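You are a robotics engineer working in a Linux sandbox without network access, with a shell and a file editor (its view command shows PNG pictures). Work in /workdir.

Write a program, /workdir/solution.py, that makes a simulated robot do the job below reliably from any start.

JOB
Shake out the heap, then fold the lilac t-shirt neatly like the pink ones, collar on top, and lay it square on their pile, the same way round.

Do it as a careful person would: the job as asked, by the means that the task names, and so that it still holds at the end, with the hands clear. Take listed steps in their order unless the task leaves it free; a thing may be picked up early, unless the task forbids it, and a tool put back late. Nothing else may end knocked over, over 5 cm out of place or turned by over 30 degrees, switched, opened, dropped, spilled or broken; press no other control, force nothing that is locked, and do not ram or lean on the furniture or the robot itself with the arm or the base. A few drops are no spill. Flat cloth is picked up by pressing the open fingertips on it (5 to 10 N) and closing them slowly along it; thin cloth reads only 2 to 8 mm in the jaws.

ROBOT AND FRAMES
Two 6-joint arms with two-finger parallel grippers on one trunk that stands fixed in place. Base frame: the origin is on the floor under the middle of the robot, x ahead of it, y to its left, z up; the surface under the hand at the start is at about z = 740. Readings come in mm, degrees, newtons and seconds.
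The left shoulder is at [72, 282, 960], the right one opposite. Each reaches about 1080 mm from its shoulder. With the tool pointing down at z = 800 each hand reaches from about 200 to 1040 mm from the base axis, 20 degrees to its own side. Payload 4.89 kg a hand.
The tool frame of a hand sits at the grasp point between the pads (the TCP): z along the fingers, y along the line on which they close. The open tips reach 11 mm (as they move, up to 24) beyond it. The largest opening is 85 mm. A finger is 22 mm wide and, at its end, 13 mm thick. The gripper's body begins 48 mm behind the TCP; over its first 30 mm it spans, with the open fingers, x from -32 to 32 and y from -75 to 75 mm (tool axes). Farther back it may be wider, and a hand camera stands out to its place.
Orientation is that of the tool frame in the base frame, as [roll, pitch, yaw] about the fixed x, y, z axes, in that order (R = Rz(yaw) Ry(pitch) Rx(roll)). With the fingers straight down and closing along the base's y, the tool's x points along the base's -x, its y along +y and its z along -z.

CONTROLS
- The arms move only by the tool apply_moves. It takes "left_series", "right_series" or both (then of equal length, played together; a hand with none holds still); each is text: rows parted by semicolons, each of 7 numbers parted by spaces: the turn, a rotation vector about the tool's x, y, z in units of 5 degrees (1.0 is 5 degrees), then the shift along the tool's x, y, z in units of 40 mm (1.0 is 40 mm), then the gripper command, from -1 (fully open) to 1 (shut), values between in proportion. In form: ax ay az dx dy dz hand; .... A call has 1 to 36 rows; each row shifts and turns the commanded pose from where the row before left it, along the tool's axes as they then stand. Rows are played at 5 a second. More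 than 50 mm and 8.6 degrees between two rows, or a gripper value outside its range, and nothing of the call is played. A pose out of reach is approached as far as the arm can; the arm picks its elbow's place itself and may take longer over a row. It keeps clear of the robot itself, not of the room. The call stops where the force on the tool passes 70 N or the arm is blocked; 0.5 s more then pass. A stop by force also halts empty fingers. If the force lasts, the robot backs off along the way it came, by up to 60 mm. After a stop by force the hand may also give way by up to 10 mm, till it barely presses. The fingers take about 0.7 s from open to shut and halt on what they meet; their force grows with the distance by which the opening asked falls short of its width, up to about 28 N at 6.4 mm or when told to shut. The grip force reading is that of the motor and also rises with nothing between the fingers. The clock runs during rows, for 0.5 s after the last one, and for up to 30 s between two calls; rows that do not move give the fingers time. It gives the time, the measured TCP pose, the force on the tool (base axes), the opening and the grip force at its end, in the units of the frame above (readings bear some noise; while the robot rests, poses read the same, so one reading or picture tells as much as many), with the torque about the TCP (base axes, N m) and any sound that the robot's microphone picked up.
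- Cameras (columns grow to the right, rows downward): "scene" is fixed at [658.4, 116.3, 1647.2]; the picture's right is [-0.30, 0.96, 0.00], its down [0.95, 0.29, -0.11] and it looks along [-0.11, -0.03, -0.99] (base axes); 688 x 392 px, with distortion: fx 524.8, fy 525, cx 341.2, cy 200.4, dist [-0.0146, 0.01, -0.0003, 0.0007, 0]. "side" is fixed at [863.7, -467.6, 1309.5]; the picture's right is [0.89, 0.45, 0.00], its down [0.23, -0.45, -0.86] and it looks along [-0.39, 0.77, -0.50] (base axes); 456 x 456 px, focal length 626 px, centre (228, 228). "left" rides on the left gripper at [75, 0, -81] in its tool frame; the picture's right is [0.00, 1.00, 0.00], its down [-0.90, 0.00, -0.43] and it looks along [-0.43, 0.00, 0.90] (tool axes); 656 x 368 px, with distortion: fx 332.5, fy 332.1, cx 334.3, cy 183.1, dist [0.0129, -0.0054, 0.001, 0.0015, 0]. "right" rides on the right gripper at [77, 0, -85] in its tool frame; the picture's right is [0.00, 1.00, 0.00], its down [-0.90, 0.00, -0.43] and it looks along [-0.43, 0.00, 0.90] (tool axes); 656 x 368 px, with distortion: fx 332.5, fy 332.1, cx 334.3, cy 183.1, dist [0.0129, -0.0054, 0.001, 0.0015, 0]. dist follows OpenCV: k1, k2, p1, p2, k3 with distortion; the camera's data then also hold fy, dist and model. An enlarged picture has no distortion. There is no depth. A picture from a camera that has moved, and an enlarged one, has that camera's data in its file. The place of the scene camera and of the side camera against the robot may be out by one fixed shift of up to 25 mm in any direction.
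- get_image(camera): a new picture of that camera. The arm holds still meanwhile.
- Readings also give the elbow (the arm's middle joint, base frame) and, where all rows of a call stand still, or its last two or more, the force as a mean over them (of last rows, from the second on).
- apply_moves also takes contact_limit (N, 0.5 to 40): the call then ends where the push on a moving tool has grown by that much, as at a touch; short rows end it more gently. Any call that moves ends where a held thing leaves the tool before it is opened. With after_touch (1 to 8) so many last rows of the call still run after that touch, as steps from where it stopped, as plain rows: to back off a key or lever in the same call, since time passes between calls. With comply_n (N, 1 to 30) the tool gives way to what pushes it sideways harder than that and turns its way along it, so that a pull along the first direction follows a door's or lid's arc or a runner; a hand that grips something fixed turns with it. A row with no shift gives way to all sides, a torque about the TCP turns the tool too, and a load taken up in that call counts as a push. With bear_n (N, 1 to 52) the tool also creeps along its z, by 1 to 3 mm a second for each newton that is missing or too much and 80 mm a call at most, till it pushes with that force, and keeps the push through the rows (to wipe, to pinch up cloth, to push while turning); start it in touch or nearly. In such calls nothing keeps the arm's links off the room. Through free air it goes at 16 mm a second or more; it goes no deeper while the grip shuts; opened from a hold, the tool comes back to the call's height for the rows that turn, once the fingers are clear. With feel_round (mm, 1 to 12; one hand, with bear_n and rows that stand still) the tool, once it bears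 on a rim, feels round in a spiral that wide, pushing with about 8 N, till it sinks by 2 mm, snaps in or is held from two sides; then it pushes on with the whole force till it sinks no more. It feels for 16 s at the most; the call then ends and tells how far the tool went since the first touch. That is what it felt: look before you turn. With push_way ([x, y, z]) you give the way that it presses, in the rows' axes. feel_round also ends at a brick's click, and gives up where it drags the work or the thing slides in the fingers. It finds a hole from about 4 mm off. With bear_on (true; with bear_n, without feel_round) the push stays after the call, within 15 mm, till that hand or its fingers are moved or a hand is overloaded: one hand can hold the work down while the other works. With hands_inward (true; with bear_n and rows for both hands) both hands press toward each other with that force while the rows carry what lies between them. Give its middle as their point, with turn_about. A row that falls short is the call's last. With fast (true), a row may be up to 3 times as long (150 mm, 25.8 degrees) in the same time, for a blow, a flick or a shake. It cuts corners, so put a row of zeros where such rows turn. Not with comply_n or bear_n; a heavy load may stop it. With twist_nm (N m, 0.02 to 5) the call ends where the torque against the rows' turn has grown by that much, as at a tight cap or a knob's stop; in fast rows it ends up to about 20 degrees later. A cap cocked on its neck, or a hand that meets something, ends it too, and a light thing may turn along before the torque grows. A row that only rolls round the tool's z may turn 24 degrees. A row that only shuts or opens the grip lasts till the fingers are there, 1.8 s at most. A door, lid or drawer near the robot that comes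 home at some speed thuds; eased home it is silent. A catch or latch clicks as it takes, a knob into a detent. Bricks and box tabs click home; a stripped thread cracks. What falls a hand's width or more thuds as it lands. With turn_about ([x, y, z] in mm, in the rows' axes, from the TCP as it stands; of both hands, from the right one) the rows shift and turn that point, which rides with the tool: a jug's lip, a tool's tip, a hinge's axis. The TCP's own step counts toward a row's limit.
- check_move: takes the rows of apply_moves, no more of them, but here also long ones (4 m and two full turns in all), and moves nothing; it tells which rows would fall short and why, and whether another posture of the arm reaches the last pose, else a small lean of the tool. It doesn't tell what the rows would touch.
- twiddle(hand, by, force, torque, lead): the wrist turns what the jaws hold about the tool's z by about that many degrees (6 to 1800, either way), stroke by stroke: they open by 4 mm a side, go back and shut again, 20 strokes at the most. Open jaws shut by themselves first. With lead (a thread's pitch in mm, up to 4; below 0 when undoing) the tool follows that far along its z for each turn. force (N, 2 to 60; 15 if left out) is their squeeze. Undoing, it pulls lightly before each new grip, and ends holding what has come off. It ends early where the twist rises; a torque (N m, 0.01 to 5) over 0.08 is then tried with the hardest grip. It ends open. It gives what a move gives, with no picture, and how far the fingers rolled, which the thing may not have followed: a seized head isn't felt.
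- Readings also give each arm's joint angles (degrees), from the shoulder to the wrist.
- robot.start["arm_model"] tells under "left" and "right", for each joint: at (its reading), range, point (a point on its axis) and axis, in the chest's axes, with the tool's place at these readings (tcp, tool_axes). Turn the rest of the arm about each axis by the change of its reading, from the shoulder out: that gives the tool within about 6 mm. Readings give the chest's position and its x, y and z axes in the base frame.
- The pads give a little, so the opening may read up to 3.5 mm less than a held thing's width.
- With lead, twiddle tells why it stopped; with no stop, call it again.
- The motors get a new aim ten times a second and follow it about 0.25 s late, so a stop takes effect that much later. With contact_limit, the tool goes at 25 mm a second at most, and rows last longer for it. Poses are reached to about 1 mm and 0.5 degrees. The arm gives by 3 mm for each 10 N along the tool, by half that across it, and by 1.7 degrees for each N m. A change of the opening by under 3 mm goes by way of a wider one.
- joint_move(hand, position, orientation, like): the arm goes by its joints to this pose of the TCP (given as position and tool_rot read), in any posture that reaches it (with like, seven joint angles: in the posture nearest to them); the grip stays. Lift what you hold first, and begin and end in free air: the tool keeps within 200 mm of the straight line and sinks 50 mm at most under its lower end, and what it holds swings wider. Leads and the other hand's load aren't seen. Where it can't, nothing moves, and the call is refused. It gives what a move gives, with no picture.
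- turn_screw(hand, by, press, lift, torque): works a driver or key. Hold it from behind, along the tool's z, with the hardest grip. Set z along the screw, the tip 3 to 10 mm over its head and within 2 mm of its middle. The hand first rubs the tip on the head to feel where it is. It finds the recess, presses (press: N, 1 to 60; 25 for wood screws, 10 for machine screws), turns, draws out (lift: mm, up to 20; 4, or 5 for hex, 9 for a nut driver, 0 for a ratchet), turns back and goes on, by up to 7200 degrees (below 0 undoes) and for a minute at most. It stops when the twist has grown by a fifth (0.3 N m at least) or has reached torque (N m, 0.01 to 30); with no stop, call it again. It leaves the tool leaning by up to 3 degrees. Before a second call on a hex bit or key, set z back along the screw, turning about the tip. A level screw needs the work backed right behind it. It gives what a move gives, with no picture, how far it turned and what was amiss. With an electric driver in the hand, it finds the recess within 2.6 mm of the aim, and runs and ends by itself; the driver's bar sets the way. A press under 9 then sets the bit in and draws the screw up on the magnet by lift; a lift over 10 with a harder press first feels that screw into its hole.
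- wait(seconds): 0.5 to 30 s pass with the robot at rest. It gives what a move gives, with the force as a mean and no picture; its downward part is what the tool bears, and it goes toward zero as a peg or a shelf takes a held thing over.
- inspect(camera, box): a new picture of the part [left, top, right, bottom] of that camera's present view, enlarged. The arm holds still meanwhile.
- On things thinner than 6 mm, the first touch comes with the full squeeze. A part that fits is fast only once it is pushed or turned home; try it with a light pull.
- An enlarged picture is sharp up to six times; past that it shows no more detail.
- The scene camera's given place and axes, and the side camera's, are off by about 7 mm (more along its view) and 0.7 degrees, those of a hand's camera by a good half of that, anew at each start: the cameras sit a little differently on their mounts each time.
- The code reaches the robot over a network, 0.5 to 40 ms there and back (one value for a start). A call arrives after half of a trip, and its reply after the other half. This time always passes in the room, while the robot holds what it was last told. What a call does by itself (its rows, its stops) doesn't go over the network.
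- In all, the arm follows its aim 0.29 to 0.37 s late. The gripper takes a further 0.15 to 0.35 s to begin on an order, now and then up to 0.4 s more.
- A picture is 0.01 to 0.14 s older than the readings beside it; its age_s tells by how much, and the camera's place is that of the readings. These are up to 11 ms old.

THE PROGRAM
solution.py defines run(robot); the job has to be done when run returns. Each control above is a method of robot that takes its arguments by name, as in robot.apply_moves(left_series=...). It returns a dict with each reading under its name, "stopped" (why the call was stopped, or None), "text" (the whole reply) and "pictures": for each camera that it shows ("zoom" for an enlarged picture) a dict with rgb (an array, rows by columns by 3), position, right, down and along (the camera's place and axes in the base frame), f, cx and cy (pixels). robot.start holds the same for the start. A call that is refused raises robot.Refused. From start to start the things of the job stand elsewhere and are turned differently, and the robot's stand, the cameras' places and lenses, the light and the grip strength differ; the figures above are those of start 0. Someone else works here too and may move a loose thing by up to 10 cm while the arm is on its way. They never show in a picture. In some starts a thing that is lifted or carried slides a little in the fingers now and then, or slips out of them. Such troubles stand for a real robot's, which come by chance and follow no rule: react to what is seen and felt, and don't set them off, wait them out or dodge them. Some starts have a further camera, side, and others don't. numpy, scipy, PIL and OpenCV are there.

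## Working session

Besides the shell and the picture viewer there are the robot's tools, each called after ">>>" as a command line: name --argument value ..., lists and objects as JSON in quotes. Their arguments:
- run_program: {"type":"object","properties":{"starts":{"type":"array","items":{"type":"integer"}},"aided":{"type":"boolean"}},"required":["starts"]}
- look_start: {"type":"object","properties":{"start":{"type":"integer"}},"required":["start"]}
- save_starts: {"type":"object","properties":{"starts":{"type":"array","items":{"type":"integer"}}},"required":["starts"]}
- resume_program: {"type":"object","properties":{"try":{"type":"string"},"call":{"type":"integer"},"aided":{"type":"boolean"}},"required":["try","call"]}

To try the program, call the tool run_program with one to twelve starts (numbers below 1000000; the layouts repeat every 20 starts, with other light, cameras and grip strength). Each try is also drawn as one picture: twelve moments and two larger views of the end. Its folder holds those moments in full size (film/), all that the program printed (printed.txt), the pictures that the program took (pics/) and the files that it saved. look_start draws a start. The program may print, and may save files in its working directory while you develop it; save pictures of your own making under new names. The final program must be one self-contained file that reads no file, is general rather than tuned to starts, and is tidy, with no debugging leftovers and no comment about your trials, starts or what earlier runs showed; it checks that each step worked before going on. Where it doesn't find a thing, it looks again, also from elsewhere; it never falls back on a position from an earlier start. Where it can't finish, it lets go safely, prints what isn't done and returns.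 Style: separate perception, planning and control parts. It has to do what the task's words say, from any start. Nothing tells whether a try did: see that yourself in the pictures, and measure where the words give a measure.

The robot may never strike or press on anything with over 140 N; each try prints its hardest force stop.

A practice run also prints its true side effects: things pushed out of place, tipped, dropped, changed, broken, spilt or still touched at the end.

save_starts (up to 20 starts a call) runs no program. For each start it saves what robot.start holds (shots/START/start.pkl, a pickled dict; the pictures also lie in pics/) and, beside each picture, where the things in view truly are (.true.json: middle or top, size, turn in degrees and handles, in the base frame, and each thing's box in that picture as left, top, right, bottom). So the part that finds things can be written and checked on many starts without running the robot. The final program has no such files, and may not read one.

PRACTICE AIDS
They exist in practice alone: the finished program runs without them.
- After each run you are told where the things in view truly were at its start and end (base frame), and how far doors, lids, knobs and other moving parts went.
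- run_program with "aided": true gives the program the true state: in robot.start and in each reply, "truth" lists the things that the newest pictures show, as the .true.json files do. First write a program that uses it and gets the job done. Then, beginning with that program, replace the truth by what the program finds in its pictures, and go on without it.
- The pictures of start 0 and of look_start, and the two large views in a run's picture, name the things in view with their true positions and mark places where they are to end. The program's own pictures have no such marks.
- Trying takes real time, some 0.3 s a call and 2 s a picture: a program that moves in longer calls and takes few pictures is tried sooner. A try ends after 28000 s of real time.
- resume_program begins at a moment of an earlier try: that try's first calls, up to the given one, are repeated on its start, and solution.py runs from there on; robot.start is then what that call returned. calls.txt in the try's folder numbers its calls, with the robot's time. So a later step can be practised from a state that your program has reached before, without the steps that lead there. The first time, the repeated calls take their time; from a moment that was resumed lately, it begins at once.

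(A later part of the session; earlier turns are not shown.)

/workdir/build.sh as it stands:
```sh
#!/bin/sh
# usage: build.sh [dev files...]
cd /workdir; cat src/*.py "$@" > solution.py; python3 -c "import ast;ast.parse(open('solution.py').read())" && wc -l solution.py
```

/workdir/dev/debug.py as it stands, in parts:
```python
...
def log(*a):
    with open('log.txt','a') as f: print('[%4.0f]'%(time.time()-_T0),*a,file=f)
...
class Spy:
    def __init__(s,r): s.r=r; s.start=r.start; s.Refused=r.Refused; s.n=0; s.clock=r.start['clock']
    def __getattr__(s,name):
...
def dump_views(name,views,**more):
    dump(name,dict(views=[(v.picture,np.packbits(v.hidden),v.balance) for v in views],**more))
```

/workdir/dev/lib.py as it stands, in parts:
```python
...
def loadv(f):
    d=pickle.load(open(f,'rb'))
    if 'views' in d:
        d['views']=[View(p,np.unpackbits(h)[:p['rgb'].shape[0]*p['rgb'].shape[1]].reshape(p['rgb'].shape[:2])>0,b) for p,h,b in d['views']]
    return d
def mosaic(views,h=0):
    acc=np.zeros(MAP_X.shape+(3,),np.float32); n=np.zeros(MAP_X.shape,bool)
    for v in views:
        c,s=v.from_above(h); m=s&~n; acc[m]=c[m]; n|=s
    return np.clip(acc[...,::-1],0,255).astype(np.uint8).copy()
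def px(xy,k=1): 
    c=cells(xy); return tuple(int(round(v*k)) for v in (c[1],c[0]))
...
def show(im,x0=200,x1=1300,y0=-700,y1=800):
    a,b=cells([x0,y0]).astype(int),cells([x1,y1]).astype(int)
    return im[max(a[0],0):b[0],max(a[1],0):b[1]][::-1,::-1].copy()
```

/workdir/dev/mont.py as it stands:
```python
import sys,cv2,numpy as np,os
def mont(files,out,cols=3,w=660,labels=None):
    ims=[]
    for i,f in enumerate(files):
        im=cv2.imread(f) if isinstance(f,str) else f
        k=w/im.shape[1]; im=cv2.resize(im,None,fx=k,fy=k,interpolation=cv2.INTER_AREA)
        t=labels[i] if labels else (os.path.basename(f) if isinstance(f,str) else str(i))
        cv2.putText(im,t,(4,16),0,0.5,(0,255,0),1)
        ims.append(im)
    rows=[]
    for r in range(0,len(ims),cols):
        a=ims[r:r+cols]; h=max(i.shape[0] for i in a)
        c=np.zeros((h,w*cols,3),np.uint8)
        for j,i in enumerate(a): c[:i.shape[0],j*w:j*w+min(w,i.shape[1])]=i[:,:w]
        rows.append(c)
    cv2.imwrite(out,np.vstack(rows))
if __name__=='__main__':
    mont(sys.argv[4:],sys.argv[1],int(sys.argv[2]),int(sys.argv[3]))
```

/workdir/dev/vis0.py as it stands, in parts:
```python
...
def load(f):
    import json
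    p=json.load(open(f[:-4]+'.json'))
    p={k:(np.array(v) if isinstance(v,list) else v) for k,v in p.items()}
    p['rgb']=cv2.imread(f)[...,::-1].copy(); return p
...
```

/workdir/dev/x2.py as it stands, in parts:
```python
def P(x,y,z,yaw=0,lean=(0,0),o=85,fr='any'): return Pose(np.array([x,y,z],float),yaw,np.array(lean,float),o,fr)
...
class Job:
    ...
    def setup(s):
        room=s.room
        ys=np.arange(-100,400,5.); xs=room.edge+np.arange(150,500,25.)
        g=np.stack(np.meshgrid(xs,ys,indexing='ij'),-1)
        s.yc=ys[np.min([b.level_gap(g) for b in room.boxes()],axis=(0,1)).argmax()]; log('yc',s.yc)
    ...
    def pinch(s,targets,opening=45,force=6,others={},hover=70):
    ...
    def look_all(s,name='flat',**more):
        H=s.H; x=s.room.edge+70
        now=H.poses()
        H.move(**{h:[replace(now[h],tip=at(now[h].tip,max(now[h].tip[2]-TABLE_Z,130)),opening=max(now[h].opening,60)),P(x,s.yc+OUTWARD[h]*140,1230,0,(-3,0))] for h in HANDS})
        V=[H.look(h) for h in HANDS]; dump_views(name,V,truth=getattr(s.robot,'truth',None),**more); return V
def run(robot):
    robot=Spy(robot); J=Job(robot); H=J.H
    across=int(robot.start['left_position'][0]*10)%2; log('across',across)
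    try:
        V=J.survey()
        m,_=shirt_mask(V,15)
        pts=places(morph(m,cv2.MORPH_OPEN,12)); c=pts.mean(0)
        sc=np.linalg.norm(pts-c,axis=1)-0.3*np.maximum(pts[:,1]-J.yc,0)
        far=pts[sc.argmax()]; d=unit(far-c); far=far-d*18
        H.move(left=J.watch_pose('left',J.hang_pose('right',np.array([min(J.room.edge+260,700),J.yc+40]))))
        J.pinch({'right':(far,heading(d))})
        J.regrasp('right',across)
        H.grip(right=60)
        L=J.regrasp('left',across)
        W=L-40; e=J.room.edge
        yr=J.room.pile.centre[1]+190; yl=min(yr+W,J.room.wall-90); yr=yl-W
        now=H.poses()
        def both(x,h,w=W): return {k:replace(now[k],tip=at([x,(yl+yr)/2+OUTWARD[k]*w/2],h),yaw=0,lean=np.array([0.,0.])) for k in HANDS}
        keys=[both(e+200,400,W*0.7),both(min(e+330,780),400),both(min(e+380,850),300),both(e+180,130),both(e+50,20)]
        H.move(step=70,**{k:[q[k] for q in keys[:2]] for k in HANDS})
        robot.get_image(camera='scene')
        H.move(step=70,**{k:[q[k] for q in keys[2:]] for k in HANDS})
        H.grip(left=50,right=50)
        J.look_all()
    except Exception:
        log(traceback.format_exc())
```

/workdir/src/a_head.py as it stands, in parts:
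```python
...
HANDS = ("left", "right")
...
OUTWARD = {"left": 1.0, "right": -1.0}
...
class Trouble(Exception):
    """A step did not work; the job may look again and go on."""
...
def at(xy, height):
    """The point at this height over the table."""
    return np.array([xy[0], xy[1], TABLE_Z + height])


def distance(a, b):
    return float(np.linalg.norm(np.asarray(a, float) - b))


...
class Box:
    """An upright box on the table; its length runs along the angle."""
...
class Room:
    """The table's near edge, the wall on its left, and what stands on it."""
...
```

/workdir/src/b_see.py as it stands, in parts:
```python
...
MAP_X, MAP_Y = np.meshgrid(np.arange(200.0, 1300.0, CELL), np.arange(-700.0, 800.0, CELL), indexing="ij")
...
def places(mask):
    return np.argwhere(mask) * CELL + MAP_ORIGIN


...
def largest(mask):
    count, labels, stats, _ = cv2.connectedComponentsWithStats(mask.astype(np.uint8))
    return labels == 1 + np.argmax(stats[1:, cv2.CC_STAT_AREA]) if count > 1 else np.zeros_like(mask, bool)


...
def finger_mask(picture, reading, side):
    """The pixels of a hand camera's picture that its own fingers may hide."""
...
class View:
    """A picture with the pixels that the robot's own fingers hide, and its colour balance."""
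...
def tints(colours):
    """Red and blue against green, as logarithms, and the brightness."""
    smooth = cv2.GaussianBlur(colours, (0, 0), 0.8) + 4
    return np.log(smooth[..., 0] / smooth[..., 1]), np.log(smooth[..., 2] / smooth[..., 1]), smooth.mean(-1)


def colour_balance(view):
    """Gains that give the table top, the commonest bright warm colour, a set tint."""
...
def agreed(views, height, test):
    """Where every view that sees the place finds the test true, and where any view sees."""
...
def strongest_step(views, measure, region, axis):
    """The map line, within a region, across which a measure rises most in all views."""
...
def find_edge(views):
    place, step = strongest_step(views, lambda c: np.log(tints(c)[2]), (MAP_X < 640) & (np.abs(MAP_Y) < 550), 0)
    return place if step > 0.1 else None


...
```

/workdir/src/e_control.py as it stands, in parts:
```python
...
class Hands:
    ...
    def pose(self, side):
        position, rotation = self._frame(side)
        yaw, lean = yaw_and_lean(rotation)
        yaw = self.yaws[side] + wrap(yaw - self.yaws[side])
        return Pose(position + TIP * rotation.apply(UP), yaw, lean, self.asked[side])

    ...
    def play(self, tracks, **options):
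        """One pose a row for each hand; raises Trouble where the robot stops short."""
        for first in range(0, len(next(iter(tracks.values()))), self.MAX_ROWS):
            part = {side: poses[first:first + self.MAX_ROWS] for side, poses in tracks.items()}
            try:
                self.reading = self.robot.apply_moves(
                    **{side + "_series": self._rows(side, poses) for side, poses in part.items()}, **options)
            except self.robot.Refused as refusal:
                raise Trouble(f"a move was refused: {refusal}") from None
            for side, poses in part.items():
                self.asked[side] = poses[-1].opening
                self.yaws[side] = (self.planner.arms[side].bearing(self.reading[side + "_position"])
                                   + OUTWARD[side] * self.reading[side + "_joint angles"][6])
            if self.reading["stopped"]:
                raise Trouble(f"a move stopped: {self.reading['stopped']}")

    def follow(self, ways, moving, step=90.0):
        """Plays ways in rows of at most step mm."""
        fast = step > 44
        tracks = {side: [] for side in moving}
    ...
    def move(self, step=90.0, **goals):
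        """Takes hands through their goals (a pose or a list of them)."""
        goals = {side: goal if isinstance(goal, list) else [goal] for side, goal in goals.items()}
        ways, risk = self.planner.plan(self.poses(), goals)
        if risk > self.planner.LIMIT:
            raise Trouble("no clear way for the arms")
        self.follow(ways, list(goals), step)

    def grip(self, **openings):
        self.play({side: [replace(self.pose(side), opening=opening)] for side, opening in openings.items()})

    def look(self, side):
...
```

>>> run_program --starts '[0,1,2,4,7,9,10,11,13,14,16,17]'

```text
start 0: the program ran to its end; ended at 8 s after 7 calls; force stops 0; side effects: none; picture: runs/006_start0/film.png
truly, at the start (base frame, mm): lilac t-shirt middle [716.0, 115.0, 772.0]; folded pink t-shirt middle [703.0, -290.0, 771.0], turned -96.0 degrees; folded pink t-shirt middle [712.0, -292.0, 750.0], turned -98.0 degrees
truly, at the end (base frame, mm): lilac t-shirt middle [716.0, 115.0, 772.0]; folded pink t-shirt middle [703.0, -290.0, 771.0], turned -96.0 degrees; folded pink t-shirt middle [712.0, -292.0, 750.0], turned -98.0 degrees

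start 1: the program ran to its end; ended at 17 s after 12 calls; force stops 0; side effects: tee is still touched; picture: runs/006_start1/film.png
truly, at the start (base frame, mm): lilac t-shirt middle [646.0, 193.0, 772.0]; folded pink t-shirt middle [653.0, -238.0, 771.0], turned -102.0 degrees; folded pink t-shirt middle [662.0, -241.0, 750.0], turned -104.0 degrees
truly, at the end (base frame, mm): lilac t-shirt middle [672.0, 193.0, 1298.0]

start 2: the program ran to its end; ended at 58 s after 32 calls; force stops 0; side effects: none; picture: runs/006_start2/film.png
truly, at the start (base frame, mm): lilac t-shirt middle [642.0, 86.0, 772.0]; white laundry basket middle [780.0, 418.0, 790.0], turned 178.0 degrees; folded pink t-shirt middle [665.0, -301.0, 771.0], turned -112.0 degrees; folded pink t-shirt middle [675.0, -297.0, 750.0], turned -115.0 degrees
truly, at the end (base frame, mm): lilac t-shirt middle [536.0, 122.0, 749.0]

start 4: the program ran to its end; ended at 2 s after 3 calls; force stops 0; side effects: none; picture: runs/006_start4/film.png
truly, at the start (base frame, mm): lilac t-shirt middle [671.0, 151.0, 770.0]; folded pink t-shirt middle [684.0, -287.0, 771.0], turned -58.0 degrees; folded pink t-shirt middle [689.0, -278.0, 750.0], turned -60.0 degrees; white laundry basket middle [848.0, 452.0, 790.0], turned 155.0 degrees
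truly, at the end (base frame, mm): lilac t-shirt middle [671.0, 151.0, 770.0]

start 7: the program ran to its end; ended at 55 s after 32 calls; force stops 0; side effects: none; picture: runs/006_start7/film.png
truly, at the start (base frame, mm): lilac t-shirt middle [672.0, 198.0, 770.0]; folded pink t-shirt middle [682.0, -244.0, 771.0], turned -72.0 degrees; folded pink t-shirt middle [692.0, -230.0, 750.0], turned -75.0 degrees; white laundry basket middle [887.0, 501.0, 790.0], turned -169.0 degrees
truly, at the end (base frame, mm): lilac t-shirt middle [598.0, 128.0, 748.0]

start 9: the program ran to its end; ended at 53 s after 32 calls; force stops 0; side effects: none; picture: runs/006_start9/film.png
truly, at the start (base frame, mm): lilac t-shirt middle [577.0, 193.0, 770.0]; folded pink t-shirt middle [605.0, -225.0, 771.0], turned -77.0 degrees; folded pink t-shirt middle [616.0, -213.0, 750.0], turned -80.0 degrees; white laundry basket middle [788.0, 486.0, 790.0], turned 171.0 degrees
truly, at the end (base frame, mm): lilac t-shirt middle [485.0, 159.0, 748.0]

start 10: the program ran to its end; ended at 52 s after 32 calls; force stops 0; side effects: none; picture: runs/006_start10/film.png
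truly, at the start (base frame, mm): lilac t-shirt middle [747.0, 150.0, 772.0]; folded pink t-shirt middle [779.0, -282.0, 771.0], turned -76.0 degrees; folded pink t-shirt middle [789.0, -269.0, 750.0], turned -78.0 degrees
truly, at the end (base frame, mm): lilac t-shirt middle [582.0, 120.0, 756.0]

start 11: the program ran to its end; ended at 59 s after 32 calls; force stops 0; side effects: none; picture: runs/006_start11/film.png
truly, at the start (base frame, mm): lilac t-shirt middle [522.0, 204.0, 770.0]; folded pink t-shirt middle [496.0, -193.0, 771.0], turned -65.0 degrees; folded pink t-shirt middle [503.0, -185.0, 750.0], turned -68.0 degrees; white laundry basket middle [738.0, 486.0, 790.0], turned -166.0 degrees
truly, at the end (base frame, mm): lilac t-shirt middle [453.0, 222.0, 749.0]

start 13: the program ran to its end; ended at 16 s after 12 calls; force stops 0; side effects: none; picture: runs/006_start13/film.png
truly, at the start (base frame, mm): lilac t-shirt middle [625.0, 94.0, 770.0]; folded pink t-shirt middle [615.0, -298.0, 771.0], turned -64.0 degrees; folded pink t-shirt middle [622.0, -290.0, 750.0], turned -66.0 degrees; white laundry basket middle [815.0, 447.0, 790.0], turned 177.0 degrees
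truly, at the end (base frame, mm): lilac t-shirt middle [625.0, 94.0, 770.0]

start 14: the program ran to its end; ended at 61 s after 32 calls; force stops 0; side effects: none; picture: runs/006_start14/film.png
truly, at the start (base frame, mm): lilac t-shirt middle [575.0, 206.0, 770.0]; white laundry basket middle [728.0, 526.0, 790.0], turned 171.0 degrees; folded pink t-shirt middle [628.0, -253.0, 771.0], turned -88.0 degrees; folded pink t-shirt middle [637.0, -248.0, 750.0], turned -90.0 degrees
truly, at the end (base frame, mm): lilac t-shirt middle [475.0, 66.0, 757.0]

start 16: the program ran to its end; ended at 19 s after 12 calls; force stops 0; side effects: tee is still touched; picture: runs/006_start16/film.png
truly, at the start (base frame, mm): lilac t-shirt middle [692.0, 137.0, 772.0]; folded pink t-shirt middle [674.0, -252.0, 771.0], turned -82.0 degrees; folded pink t-shirt middle [686.0, -241.0, 750.0], turned -85.0 degrees; white laundry basket middle [898.0, 431.0, 790.0], turned -163.0 degrees
truly, at the end (base frame, mm): lilac t-shirt middle [714.0, 127.0, 1299.0]

start 17: the program ran to its end; ended at 54 s after 32 calls; force stops 0; side effects: none; picture: runs/006_start17/film.png
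truly, at the start (base frame, mm): lilac t-shirt middle [609.0, 102.0, 772.0]; folded pink t-shirt middle [620.0, -298.0, 771.0], turned -88.0 degrees; folded pink t-shirt middle [629.0, -293.0, 750.0], turned -91.0 degrees
truly, at the end (base frame, mm): lilac t-shirt middle [558.0, 28.0, 752.0]
```

```bash
cd /workdir; cat runs/006_start0/log.txt | cut -c1-220; for d in runs/006_*; do echo $d $(grep -h "hang length" $d/log.txt | cut -c19-24) $(grep -h "pinched" $d/log.txt | cut -c17-32) $(grep -v '^$' $d/log.txt| tail -1 | cut -c1-200); done
```

```text
[   0] across 0
[   1] #1 t=1.5 (+1.5, 1s) 4 rows {'fast': True} | L [524, 316, 1202] f[1, 0, 0] o85.0 g0 | R [525, -24, 1204] f[0, 0, 1] o85.4 g0
[   5] #4 t=4.4 (+2.9, 2s) 4 rows {'fast': True} | L [654, 313, 1226] f[0, 0, 0] o85.0 g0 | R [652, -224, 1170] f[-1, 0, 0] o85.4 g0
[   7] Room(edge=np.float64(501.0), wall=np.float64(583.0), pile=Box(centre=array([ 702.81999981, -297.98033711]), angle=-6.685941997990909, length=np.float64(221.965371729627), width=np.float64(201.94131415186996), heig
[   7] dump 01_room
[   7] yc 65.0
[   9] #7 t=7.8 (+3.4, 2s) 6 rows {'fast': True} | L [426, 12, 1110] f[0, 0, 0] o85.0 g0
[   9] options [(np.float64(103.3), 1.1)]
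[  10] Traceback (most recent call last):
  File "solution.py", line 774, in run
    J.pinch({'right':(far,heading(d))})
    ~~~~~~~^^^^^^^^^^^^^^^^^^^^^^^^^^^^
  File "solution.py", line 713, in pinch
    if r>1: raise Trouble('cannot reach')
            ^^^^^^^^^^^^^^^^^^^^^^^^^^^^^
<run_path>.Trouble: cannot reach

runs/006_start0 <run_path>.Trouble: cannot reach
runs/006_start1 ow=s.l 'right': (4.7, [ ValueError: attempt to get argmin of an empty sequence
runs/006_start10 318.6 385.7 'right': (1.5, [ 'left': (7.2, [6 'right': (4.7, [ AttributeError: Can't get local object 'Spy.__getattr__.<locals>.call'
runs/006_start11 428.3 528.9 'right': (6.6, [ 'left': (3.5, [5 'right': (4.1, [ AttributeError: Can't get local object 'Spy.__getattr__.<locals>.call'
runs/006_start13 885.5 'right': (45.1, <run_path>.Trouble: no clear way for the arms
runs/006_start14 369.1 366.8 'right': (6.4, [ 'left': (8.2, [6 'right': (6.8, [ AttributeError: Can't get local object 'Spy.__getattr__.<locals>.call'
runs/006_start16 ow=s.l 'right': (4.5, [ ValueError: attempt to get argmin of an empty sequence
runs/006_start17 563.0 369.5 'right': (2.8, [ 'left': (4.1, [6 'right': (4.7, [ AttributeError: Can't get local object 'Spy.__getattr__.<locals>.call'
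runs/006_start2 327.3 494.9 'right': (4.4, [ 'left': (4.5, [6 'right': (6.9, [ AttributeError: Can't get local object 'Spy.__getattr__.<locals>.call'
runs/006_start4 TypeError: unsupported operand type(s) for -: 'NoneType' and 'int'
runs/006_start7 537.4 428.7 'right': (4.2, [ 'left': (4.3, [7 'right': (4.1, [ AttributeError: Can't get local object 'Spy.__getattr__.<locals>.call'
runs/006_start9 450.8 475.1 'right': (5.1, [ 'left': (4.5, [5 'right': (6.0, [ AttributeError: Can't get local object 'Spy.__getattr__.<locals>.call'
```

```bash
cd /workdir; cat runs/006_start2/log.txt | cut -c1-200 | sed -n 7,60p; python3 - <<'E'
exec(open('dev/lib.py').read())
from vis0 import load
ims=[];lab=[]
for s in (2,7,9,10,11,14,17):
    d=f'runs/006_start{s}/'
    for f in sorted(glob.glob(d+'*.pkl'))[1:5]:
        D=loadv(f); v=D['views'][0]
        if 'hang' in f: im=cv2.rotate(v.picture['rgb'][...,::-1].copy(),cv2.ROTATE_180)
        else:
            im=mosaic([v],6)
            for p in D['pts']: cv2.circle(im,px(p),3,(0,255,0),1)
            c=D['pts'][0]; im=show(im,c[0]-200,c[0]+200,c[1]-350,c[1]+350)
        ims.append(im); lab.append(f'{s} '+f[-11:-4])
    V=[View(p,np.pad(np.zeros((240,656),bool),((0,128),(0,0)))|(p['rgb'].max(-1)<40)) for p in (load(sorted(glob.glob(d+f'pics/*_{h}.png'))[-1]) for h in HANDS)]
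    e=pickle.load(open(d+'01_room.pkl','rb'))[0]
    ims.append(show(mosaic(V,4),e-40,e+480,-300,620)); lab.append('end')
mont(ims,'tmp/a.jpg',5,390,lab)
E
```

```text
[  12] #7 t=8.0 (+4.2, 2s) 6 rows {'fast': True} | L [370, 15, 1107] f[1, 0, 0] o85.2 g0
[  12] options [(np.float64(0.4), 0.3)]
[  18] #8 t=10.7 (+2.7, 6s) 10 rows {'fast': True} | R [703, 22, 830] f[0, 0, 0] o45.2 g0
[  40] #9 t=11.7 (+1.0, 22s) 2 rows  | R [703, 21, 774] f[0, 0, 19] o46.0 g3
[ 100] #10 t=13.9 (+2.2, 61s) 2 rows {'bear_n': 6} | R [700, 19, 772] f[-1, 1, 7] o4.4 g28
[ 100] pinched {'right': (4.4, [708, 32, 754])}
[ 101] watch Pose(tip=array([ 385.,   20., 1090.]), yaw=np.float64(10.0), lean=array([36.37306696, 21.        ]), opening=85.0, freedom='none')
[ 194] #11 t=18.3 (+4.4, 94s) 12 rows {'fast': True} | L [372, 10, 1108] f[-1, 0, 0] o85.2 g0 | R [641, 92, 1431] f[0, 0, 0] o4.4 g29
[ 196] hang length 327.38845883399995 [ 649.7157444   125.49800914 1088.44928275] 4.4
[ 196] dump 02_hang
[ 197] look Pose(tip=array([ 715.,   75., 1010.]), yaw=np.float64(10.0), lean=array([-14.        , -24.24871131]), opening=85.0, freedom='none')
[ 289] #13 t=22.8 (+4.5, 92s) 12 rows {'fast': True} | L [719, 84, 1032] f[0, -1, 0] o85.2 g0 | R [670, -147, 880] f[0, 1, -1] o4.4 g29
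[ 291] dump 03_tail
[ 291] options [(np.float64(0.1), 0.0)]
[ 333] #15 t=24.6 (+1.8, 41s) 5 rows {'fast': True} | L [626, 95, 834] f[0, 0, 0] o50.3 g0
[ 358] #16 t=25.6 (+1.0, 26s) 2 rows  | L [630, 92, 772] f[1, 0, 1] o50.3 g0
[ 453] #17 t=29.1 (+3.5, 95s) 2 rows {'bear_n': 6} | L [631, 92, 768] f[0, 0, 5] o4.5 g29
[ 453] pinched {'left': (4.5, [631, 92, 745])}
[ 515] #18 t=31.5 (+2.4, 62s) 1 rows  | R [670, -148, 880] f[0, -1, 0] o60.2 g0
[ 515] watch Pose(tip=array([ 495., -200., 1090.]), yaw=np.float64(50.0), lean=array([21.        , 36.37306696]), opening=85.0, freedom='none')
[ 612] #19 t=35.8 (+4.3, 97s) 12 rows {'fast': True} | L [644, 21, 1435] f[0, -1, -2] o3.8 g29 | R [486, -214, 1108] f[0, 0, 1] o84.5 g0
[ 615] hang length 494.98655941973743 [669.23299472   7.92972182 921.71816679] 3.8
[ 615] dump 04_hang
[ 615] look Pose(tip=array([ 660.,   20., 1010.]), yaw=np.float64(50.0), lean=array([-1.40000000e+01,  1.71450552e-15]), opening=85.0, freedom='none')
[ 660] #21 t=39.8 (+4.0, 45s) 10 rows {'fast': True} | L [669, 261, 1047] f[0, 1, -2] o3.8 g29 | R [665, 21, 1034] f[0, 0, -1] o84.5 g0
[ 662] dump 05_tail
[ 662] options [(np.float64(0.3), 0.0), (np.float64(2.2), 0.0)]
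[ 684] #23 t=42.1 (+2.3, 22s) 3 rows {'fast': True} | R [673, 21, 832] f[-1, 0, -1] o50.1 g0
[ 695] #24 t=43.1 (+1.0, 11s) 2 rows  | R [675, 21, 773] f[-1, 0, 0] o50.1 g1
[ 728] #25 t=46.1 (+3.0, 33s) 2 rows {'bear_n': 6} | R [675, 21, 767] f[-2, 0, 5] o6.9 g21
[ 728] pinched {'right': (6.9, [675, 22, 743])}
[ 780] #26 t=50.1 (+4.0, 52s) 12 rows {'fast': True} | L [724, 340, 1165] f[0, -1, -1] o3.8 g29 | R [725, -111, 1163] f[-1, 1, 0] o6.4 g19
[ 831] #28 t=54.2 (+4.1, 50s) 12 rows {'fast': True} | L [450, 338, 782] f[0, 0, 1] o3.8 g29 | R [450, -113, 782] f[1, 0, 0] o6.4 g19
[ 847] #29 t=55.8 (+1.6, 15s) 1 rows  | L [450, 338, 782] f[0, -1, 1] o50.2 g0 | R [451, -113, 782] f[-1, 1, 0] o50.1 g0
[ 858] #30 t=58.0 (+2.2, 11s) 8 rows {'fast': True} | L [470, 195, 1254] f[0, 0, 1] o85.2 g0 | R [466, -79, 1254] f[1, 0, 1] o85.0 g0
[ 859] Traceback (most recent call last):
  File "solution.py", line 787, in run
    J.look_all()
    ~~~~~~~~~~^^
  File "solution.py", line 763, in look_all
    V=[H.look(h) for h in HANDS]; dump_views(name,V,truth=getattr(s.robot,'truth',None),**more); return V
                                  ~~~~~~~~~~^^^^^^^^^^^^^^^^^^^^^^^^^^^^^^^^^^^^^^^^^^^^^^^^^^^
  File "solution.py", line 668, in dump_views
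    dump(name,dict(views=[(v.picture,np.packbits(v.hidden),v.balance) for v in views],**more))
    ~~~~^^^^^^^^^^^^^^^^^^^^^^^^^^^^^^^^^^^^^^^^^^^^^^^^^^^^^^^^^^^^^^^^^^^^^^^^^^^^^^^^^^^^^^
  File "solution.py", line 665, in dump
    with open('%02d_%s.pkl'%(_N[0],name),'wb') as f: pickle.dump(obj,f)
                                                     ~~~~~~~~~~~^^^^^^^
AttributeError: Can't get local object 'Spy.__getattr__.<locals>.call'
```

View /workdir/tmp/a.jpg

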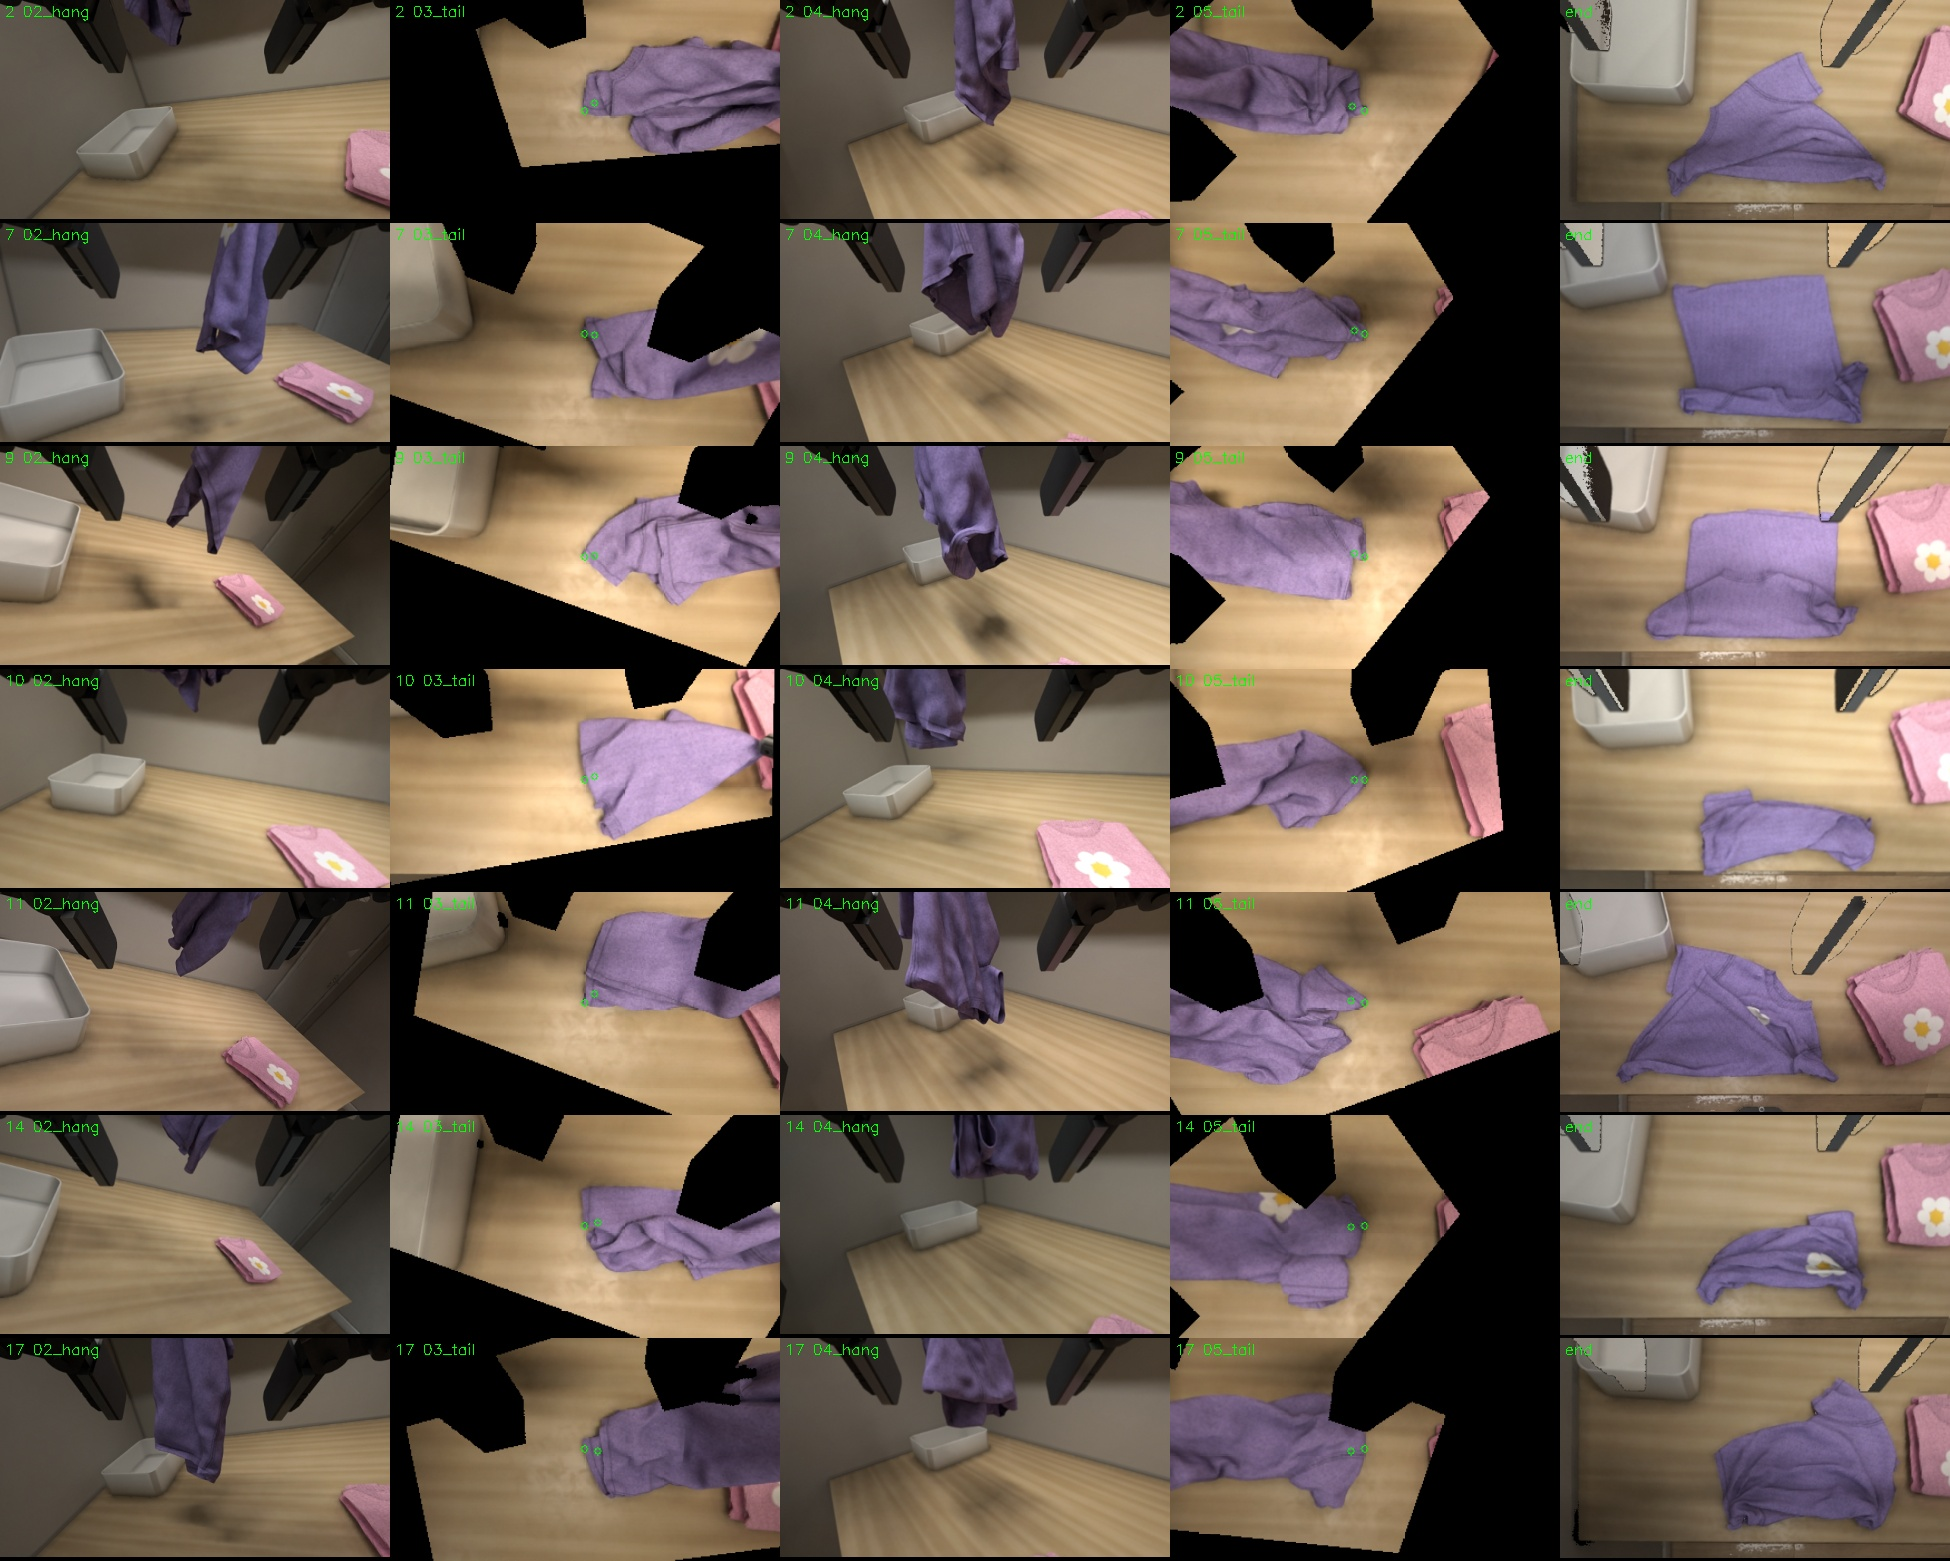

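```bash
cd /workdir; tail -3 runs/006_start7/calls.txt; sed -i "s/s.r=r; s.start=r.start;/s.r=r; s.truth=None; s.start=r.start;/" dev/debug.py
grep -h -A8 "Traceback" runs/006_start4/log.txt | head -3; grep "pinched\|#" runs/006_start13/log.txt | cut -c1-250
python3 - <<'E'
exec(open('dev/lib.py').read())
from vis0 import load
d='runs/006_start7/'
r=pickle.load(open(d+'01_room.pkl','rb')); print(r)
V=[View(p,np.pad(np.zeros((240,656),bool),((0,128),(0,0)))|(p['rgb'].max(-1)<40),r[4][h]) for h,p in ((h,load(sorted(glob.glob(d+f'pics/*_{h}.png'))[-1])) for h in HANDS)]
m=largest(agreed(V,4,is_lilac)[0]); P=places(m)
for dd in ([1,1],[1,-1]): print(P[(P@dd).argmax()])
V=[View(p,p['rgb'].max(-1)<40) for p in (load(sorted(glob.glob(f'runs/006_start4/pics/*_{h}.png'))[-1]) for h in HANDS)]
for v in V: v.balance=colour_balance(v)
e=find_edge(V); print(e,strongest_step(V, lambda c: tints(c)[1] - 0.3 * np.log(tints(c)[2]), (MAP_X > e + 15) & (MAP_X < e + 200) & (MAP_Y > 450), 1))
E
```

```text
30 55.0 s apply_moves
31 55.0 s get_image
32 55.0 s get_image
[   3] Traceback (most recent call last):
  File "solution.py", line 768, in run
    V=J.survey()
[   1] #1 t=1.5 (+1.5, 1s) 4 rows {'fast': True} | L [522, 316, 1203] f[1, 0, 0] o84.9 g0 | R [524, -20, 1203] f[1, -1, 0] o85.4 g0
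[   6] #4 t=4.5 (+3.0, 2s) 4 rows {'fast': True} | L [549, 309, 1225] f[0, -1, 0] o84.9 g0 | R [549, -230, 1174] f[0, 0, 0] o85.4 g0
[  12] #7 t=8.2 (+3.7, 2s) 6 rows {'fast': True} | L [371, 11, 1109] f[-1, 0, 0] o84.9 g0
[  14] #8 t=10.7 (+2.5, 2s) 9 rows {'fast': True} | R [517, 60, 872] f[0, 0, 0] o45.1 g0 right hand out of reach, approached as far as the arm can: row 9 (row 9: the arm would meet the other arm; short by 46.0 mm and 13.0 degrees)
[  15] #9 t=11.5 (+0.8, 1s) 4 rows  | R [517, 60, 872] f[0, 0, 1] o45.1 g0 right hand out of reach, approached as far as the arm can: row 1 (row 1: the arm would meet the other arm; short by 27.0 mm and 3.0 degrees)
[  15] #10 t=12.3 (+0.8, 0s) 2 rows {'bear_n': 6} | R [517, 60, 871] f[1, 0, -1] o45.1 g0 right hand out of reach, approached as far as the arm can: row 1 (row 1: the arm would meet the robot's body; short by 0.0 mm and 0.0 degrees)
[  15] pinched {'right': (45.1, [514, 73, 852])}
[  18] #11 t=15.7 (+3.4, 3s) 12 rows {'fast': True} | L [372, 12, 1107] f[0, 0, 0] o84.9 g0 | R [643, 115, 1435] f[0, 0, 0] o0.2 g23
(np.float64(451.0), np.float64(686.0), {'centre': array([ 681.88942094, -248.49380513]), 'angle': 17.224167889880903, 'length': np.float64(222.34055737097526), 'width': np.float64(202.80905448335733), 'height': 41.0}, {'centre': array([871.38482666, 498.94714355]), 'angle': 10.61965560913086, 'length': 331.10504150390625, 'width': 239.45220947265625, 'height': 100.0}, {'left': array([1.06901818, 1.        , 0.89729089]), 'right': array([1.0377175 , 1.        , 0.94261007])})
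[778. 348.]
[802.   6.]
290.0 (np.float64(616.0), 0.01554805040359497)
```

```bash
cd /workdir; python3 - <<'E'
s=open('src/e_control.py').read()
s=s.replace('''                raise Trouble(f"a move stopped: {self.reading['stopped']}")
''','''                raise Trouble(f"a move stopped: {self.reading['stopped']}")
            if "bear_n" not in options and any(distance(self.pose(side).tip, poses[-1].tip) > 25
                                               for side, poses in part.items()):
                raise Trouble("a move fell short")
''')
s+='''    def enlarge(self, side, view, box):
        """An enlarged picture of a part of the view that this hand's camera has now."""
        picture = self.robot.inspect(camera=side, box=[int(v) for v in box])["pictures"]["zoom"]
        return View(picture, finger_mask(picture, self.reading, side), view.balance)

'''
open('src/e_control.py','w').write(s)
s=open('dev/x2.py').read()
open('dev/job0.py','w').write(s[:s.index('def run(robot)')])
E
cat > dev/mkroom.py <<'E'
import pickle,sys,numpy as np
r=pickle.load(open(sys.argv[1]+'/01_room.pkl','rb'))
print('from numpy import array\nROOM=%r'%(r,))
print('''def resumed(robot):
    robot=Spy(robot); start=dict(robot.start); pics={}
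    for h in HANDS: pics[h]=robot.get_image(camera=h)['pictures'][h]
    start['pictures']=pics
    if 'arm_model' not in start: start['arm_model']={h:{'point':[[60,420*OUTWARD[h],0]]} for h in HANDS}
    robot.start=start
    J=Job(robot,Room(ROOM[0],ROOM[1],Box(**ROOM[2]),Box(**ROOM[3]))); J.H.balance=ROOM[4]; J.setup(); return J
''')
E
python3 dev/mkroom.py runs/006_start7 > tmp/room.py
cat > dev/x3.py <<'E'
def zooms(J,h,v,name):
    Z=[J.H.enlarge(h,v,[u,w,u+219,w+123]) for u in (110,327) for w in (0,115,230)]
    dump_views(name,[v]+Z)
def run(robot):
    J=resumed(robot); H=J.H; e=J.room.edge
    try:
        zooms(J,'right',H.look('right'),'zoom')
        J.pinch({'left':(np.array([778-18,348-18.]),0),'right':(np.array([802-18,6+18.]),0)},45)
        now=H.poses(); yc=190
        def both(x,h,w=310,lean=10): return {k:replace(now[k],tip=at([x,yc+OUTWARD[k]*w/2],h),yaw=0,lean=np.array([lean,0.])) for k in HANDS}
        keys=[both(700,250),both(e+60,560,lean=40)]
        H.move(step=90,**{k:[q[k] for q in keys] for k in HANDS})
        J.robot.get_image(camera='scene'); J.robot.get_image(camera='side'); H.look('left')
        keys=[both(e+60,440,lean=40),both(e+260,230,lean=30),both(e+490,20,lean=30)]
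        H.move(step=70,**{k:[q[k] for q in keys] for k in HANDS})
        H.grip(left=45,right=45)
        V=J.look_all()
        zooms(J,'right',V[1],'zoom'); zooms(J,'left',V[0],'zoom')
    except Exception:
        log(traceback.format_exc())
E
./build.sh dev/debug.py dev/job0.py tmp/room.py dev/x3.py
```

```text
801 solution.py
```

>>> resume_program --try "runs/006_start7" --call 32

```text
start 7: the program ran to its end; ended at 82 s after 33 calls; force stops 0; side effects: none; picture: runs/007_start7/film.png
truly, at the start (base frame, mm): lilac t-shirt middle [672.0, 198.0, 770.0]; folded pink t-shirt middle [682.0, -244.0, 771.0], turned -72.0 degrees; folded pink t-shirt middle [692.0, -230.0, 750.0], turned -75.0 degrees; white laundry basket middle [887.0, 501.0, 790.0], turned -169.0 degrees
truly, at the end (base frame, mm): lilac t-shirt middle [672.0, 31.0, 756.0]
```

```bash
cd /workdir; ls runs | tail -1; d=runs/$(ls runs | tail -1); ls $d; cut -c1-200 $d/log.txt
```

```text
007_start7
01_zoom.pkl
02_flat.pkl
03_zoom.pkl
04_zoom.pkl
calls.txt
film
film.png
log.txt
pics
printed.txt
solution.py
[ 311] yc 115.0
[ 314] dump 01_zoom
[ 315] options [(np.float64(1.9), 0.4), (np.float64(2.1), 0.4), (np.float64(2.9), 0.4), (np.float64(3.0), 0.4)]
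[ 316] #10 t=63.9 (+3.5, 1s) 9 rows {'fast': True} | L [759, 316, 829] f[0, 1, -1] o45.3 g0 | R [780, 21, 835] f[-1, 0, 0] o44.9 g0
[ 320] #11 t=65.0 (+1.1, 3s) 2 rows  | L [760, 314, 767] f[1, 0, -1] o45.3 g0 | R [785, 21, 772] f[0, 0, 0] o44.9 g0
[ 331] #12 t=67.3 (+2.3, 11s) 2 rows {'bear_n': 6} | L [760, 315, 765] f[0, -4, 6] o0.0 g30 | R [785, 22, 768] f[-1, -1, 6] o2.1 g42
[ 331] pinched {'left': (0.0, [760, 331, 747]), 'right': (2.1, [785, 25, 744])}
[ 355] #13 t=70.6 (+3.3, 24s) 12 rows {'fast': True} | L [506, 343, 1320] f[-1, 0, 0] o0.0 g30 | R [496, 32, 1317] f[0, -1, -1] o2.1 g41
[ 384] #17 t=75.3 (+4.7, 25s) 14 rows {'fast': True} | L [937, 334, 780] f[0, 0, 0] o0.0 g30 | R [929, 34, 782] f[0, 0, 1] o2.1 g42
[ 390] #18 t=78.0 (+2.7, 6s) 1 rows  | L [937, 334, 779] f[0, -1, 0] o45.5 g0 | R [929, 34, 782] f[0, 0, 0] o45.2 g0
[ 392] #19 t=81.3 (+3.3, 2s) 12 rows {'fast': True} | L [522, 251, 1254] f[0, -1, 0] o85.0 g0 | R [521, -25, 1255] f[0, 0, 0] o85.6 g0
[ 393] dump 02_flat
[ 396] dump 03_zoom
[ 399] dump 04_zoom
```

```bash
cd /workdir; ls; ls src dev runs; wc -l src/* dev/*
```

```text
build.sh
dev
pics
runs
shots
solution.py
src
start0
tmp
dev:
base0.py
debug.py
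e1.py
e2.py
job0.py
kin0.py
lib.py
mkroom.py
mont.py
vis0.py
x1.py
x2.py
x3.py

runs:
002_start0
003_start0
003_start1
003_start3
003_start4
003_start6
003_start9
004_start0
004_start1
004_start10
004_start11
004_start13
004_start14
004_start16
004_start17
004_start2
004_start4
004_start7
004_start9
005_start0
005_start1
005_start10
005_start11
005_start13
005_start14
005_start16
005_start17
005_start2
005_start4
005_start7
005_start9
006_start0
006_start1
006_start10
006_start11
006_start13
006_start14
006_start16
006_start17
006_start2
006_start4
006_start7
006_start9
007_start7

src:
a_head.py
b_see.py
d_plan.py
e_control.py
  118 src/a_head.py
  197 src/b_see.py
  219 src/d_plan.py
  111 src/e_control.py
   54 dev/base0.py
   31 dev/debug.py
   15 dev/e1.py
   25 dev/e2.py
   95 dev/job0.py
   24 dev/kin0.py
   25 dev/lib.py
   11 dev/mkroom.py
   18 dev/mont.py
   40 dev/vis0.py
    9 dev/x1.py
  121 dev/x2.py
   20 dev/x3.py
 1133 total
```

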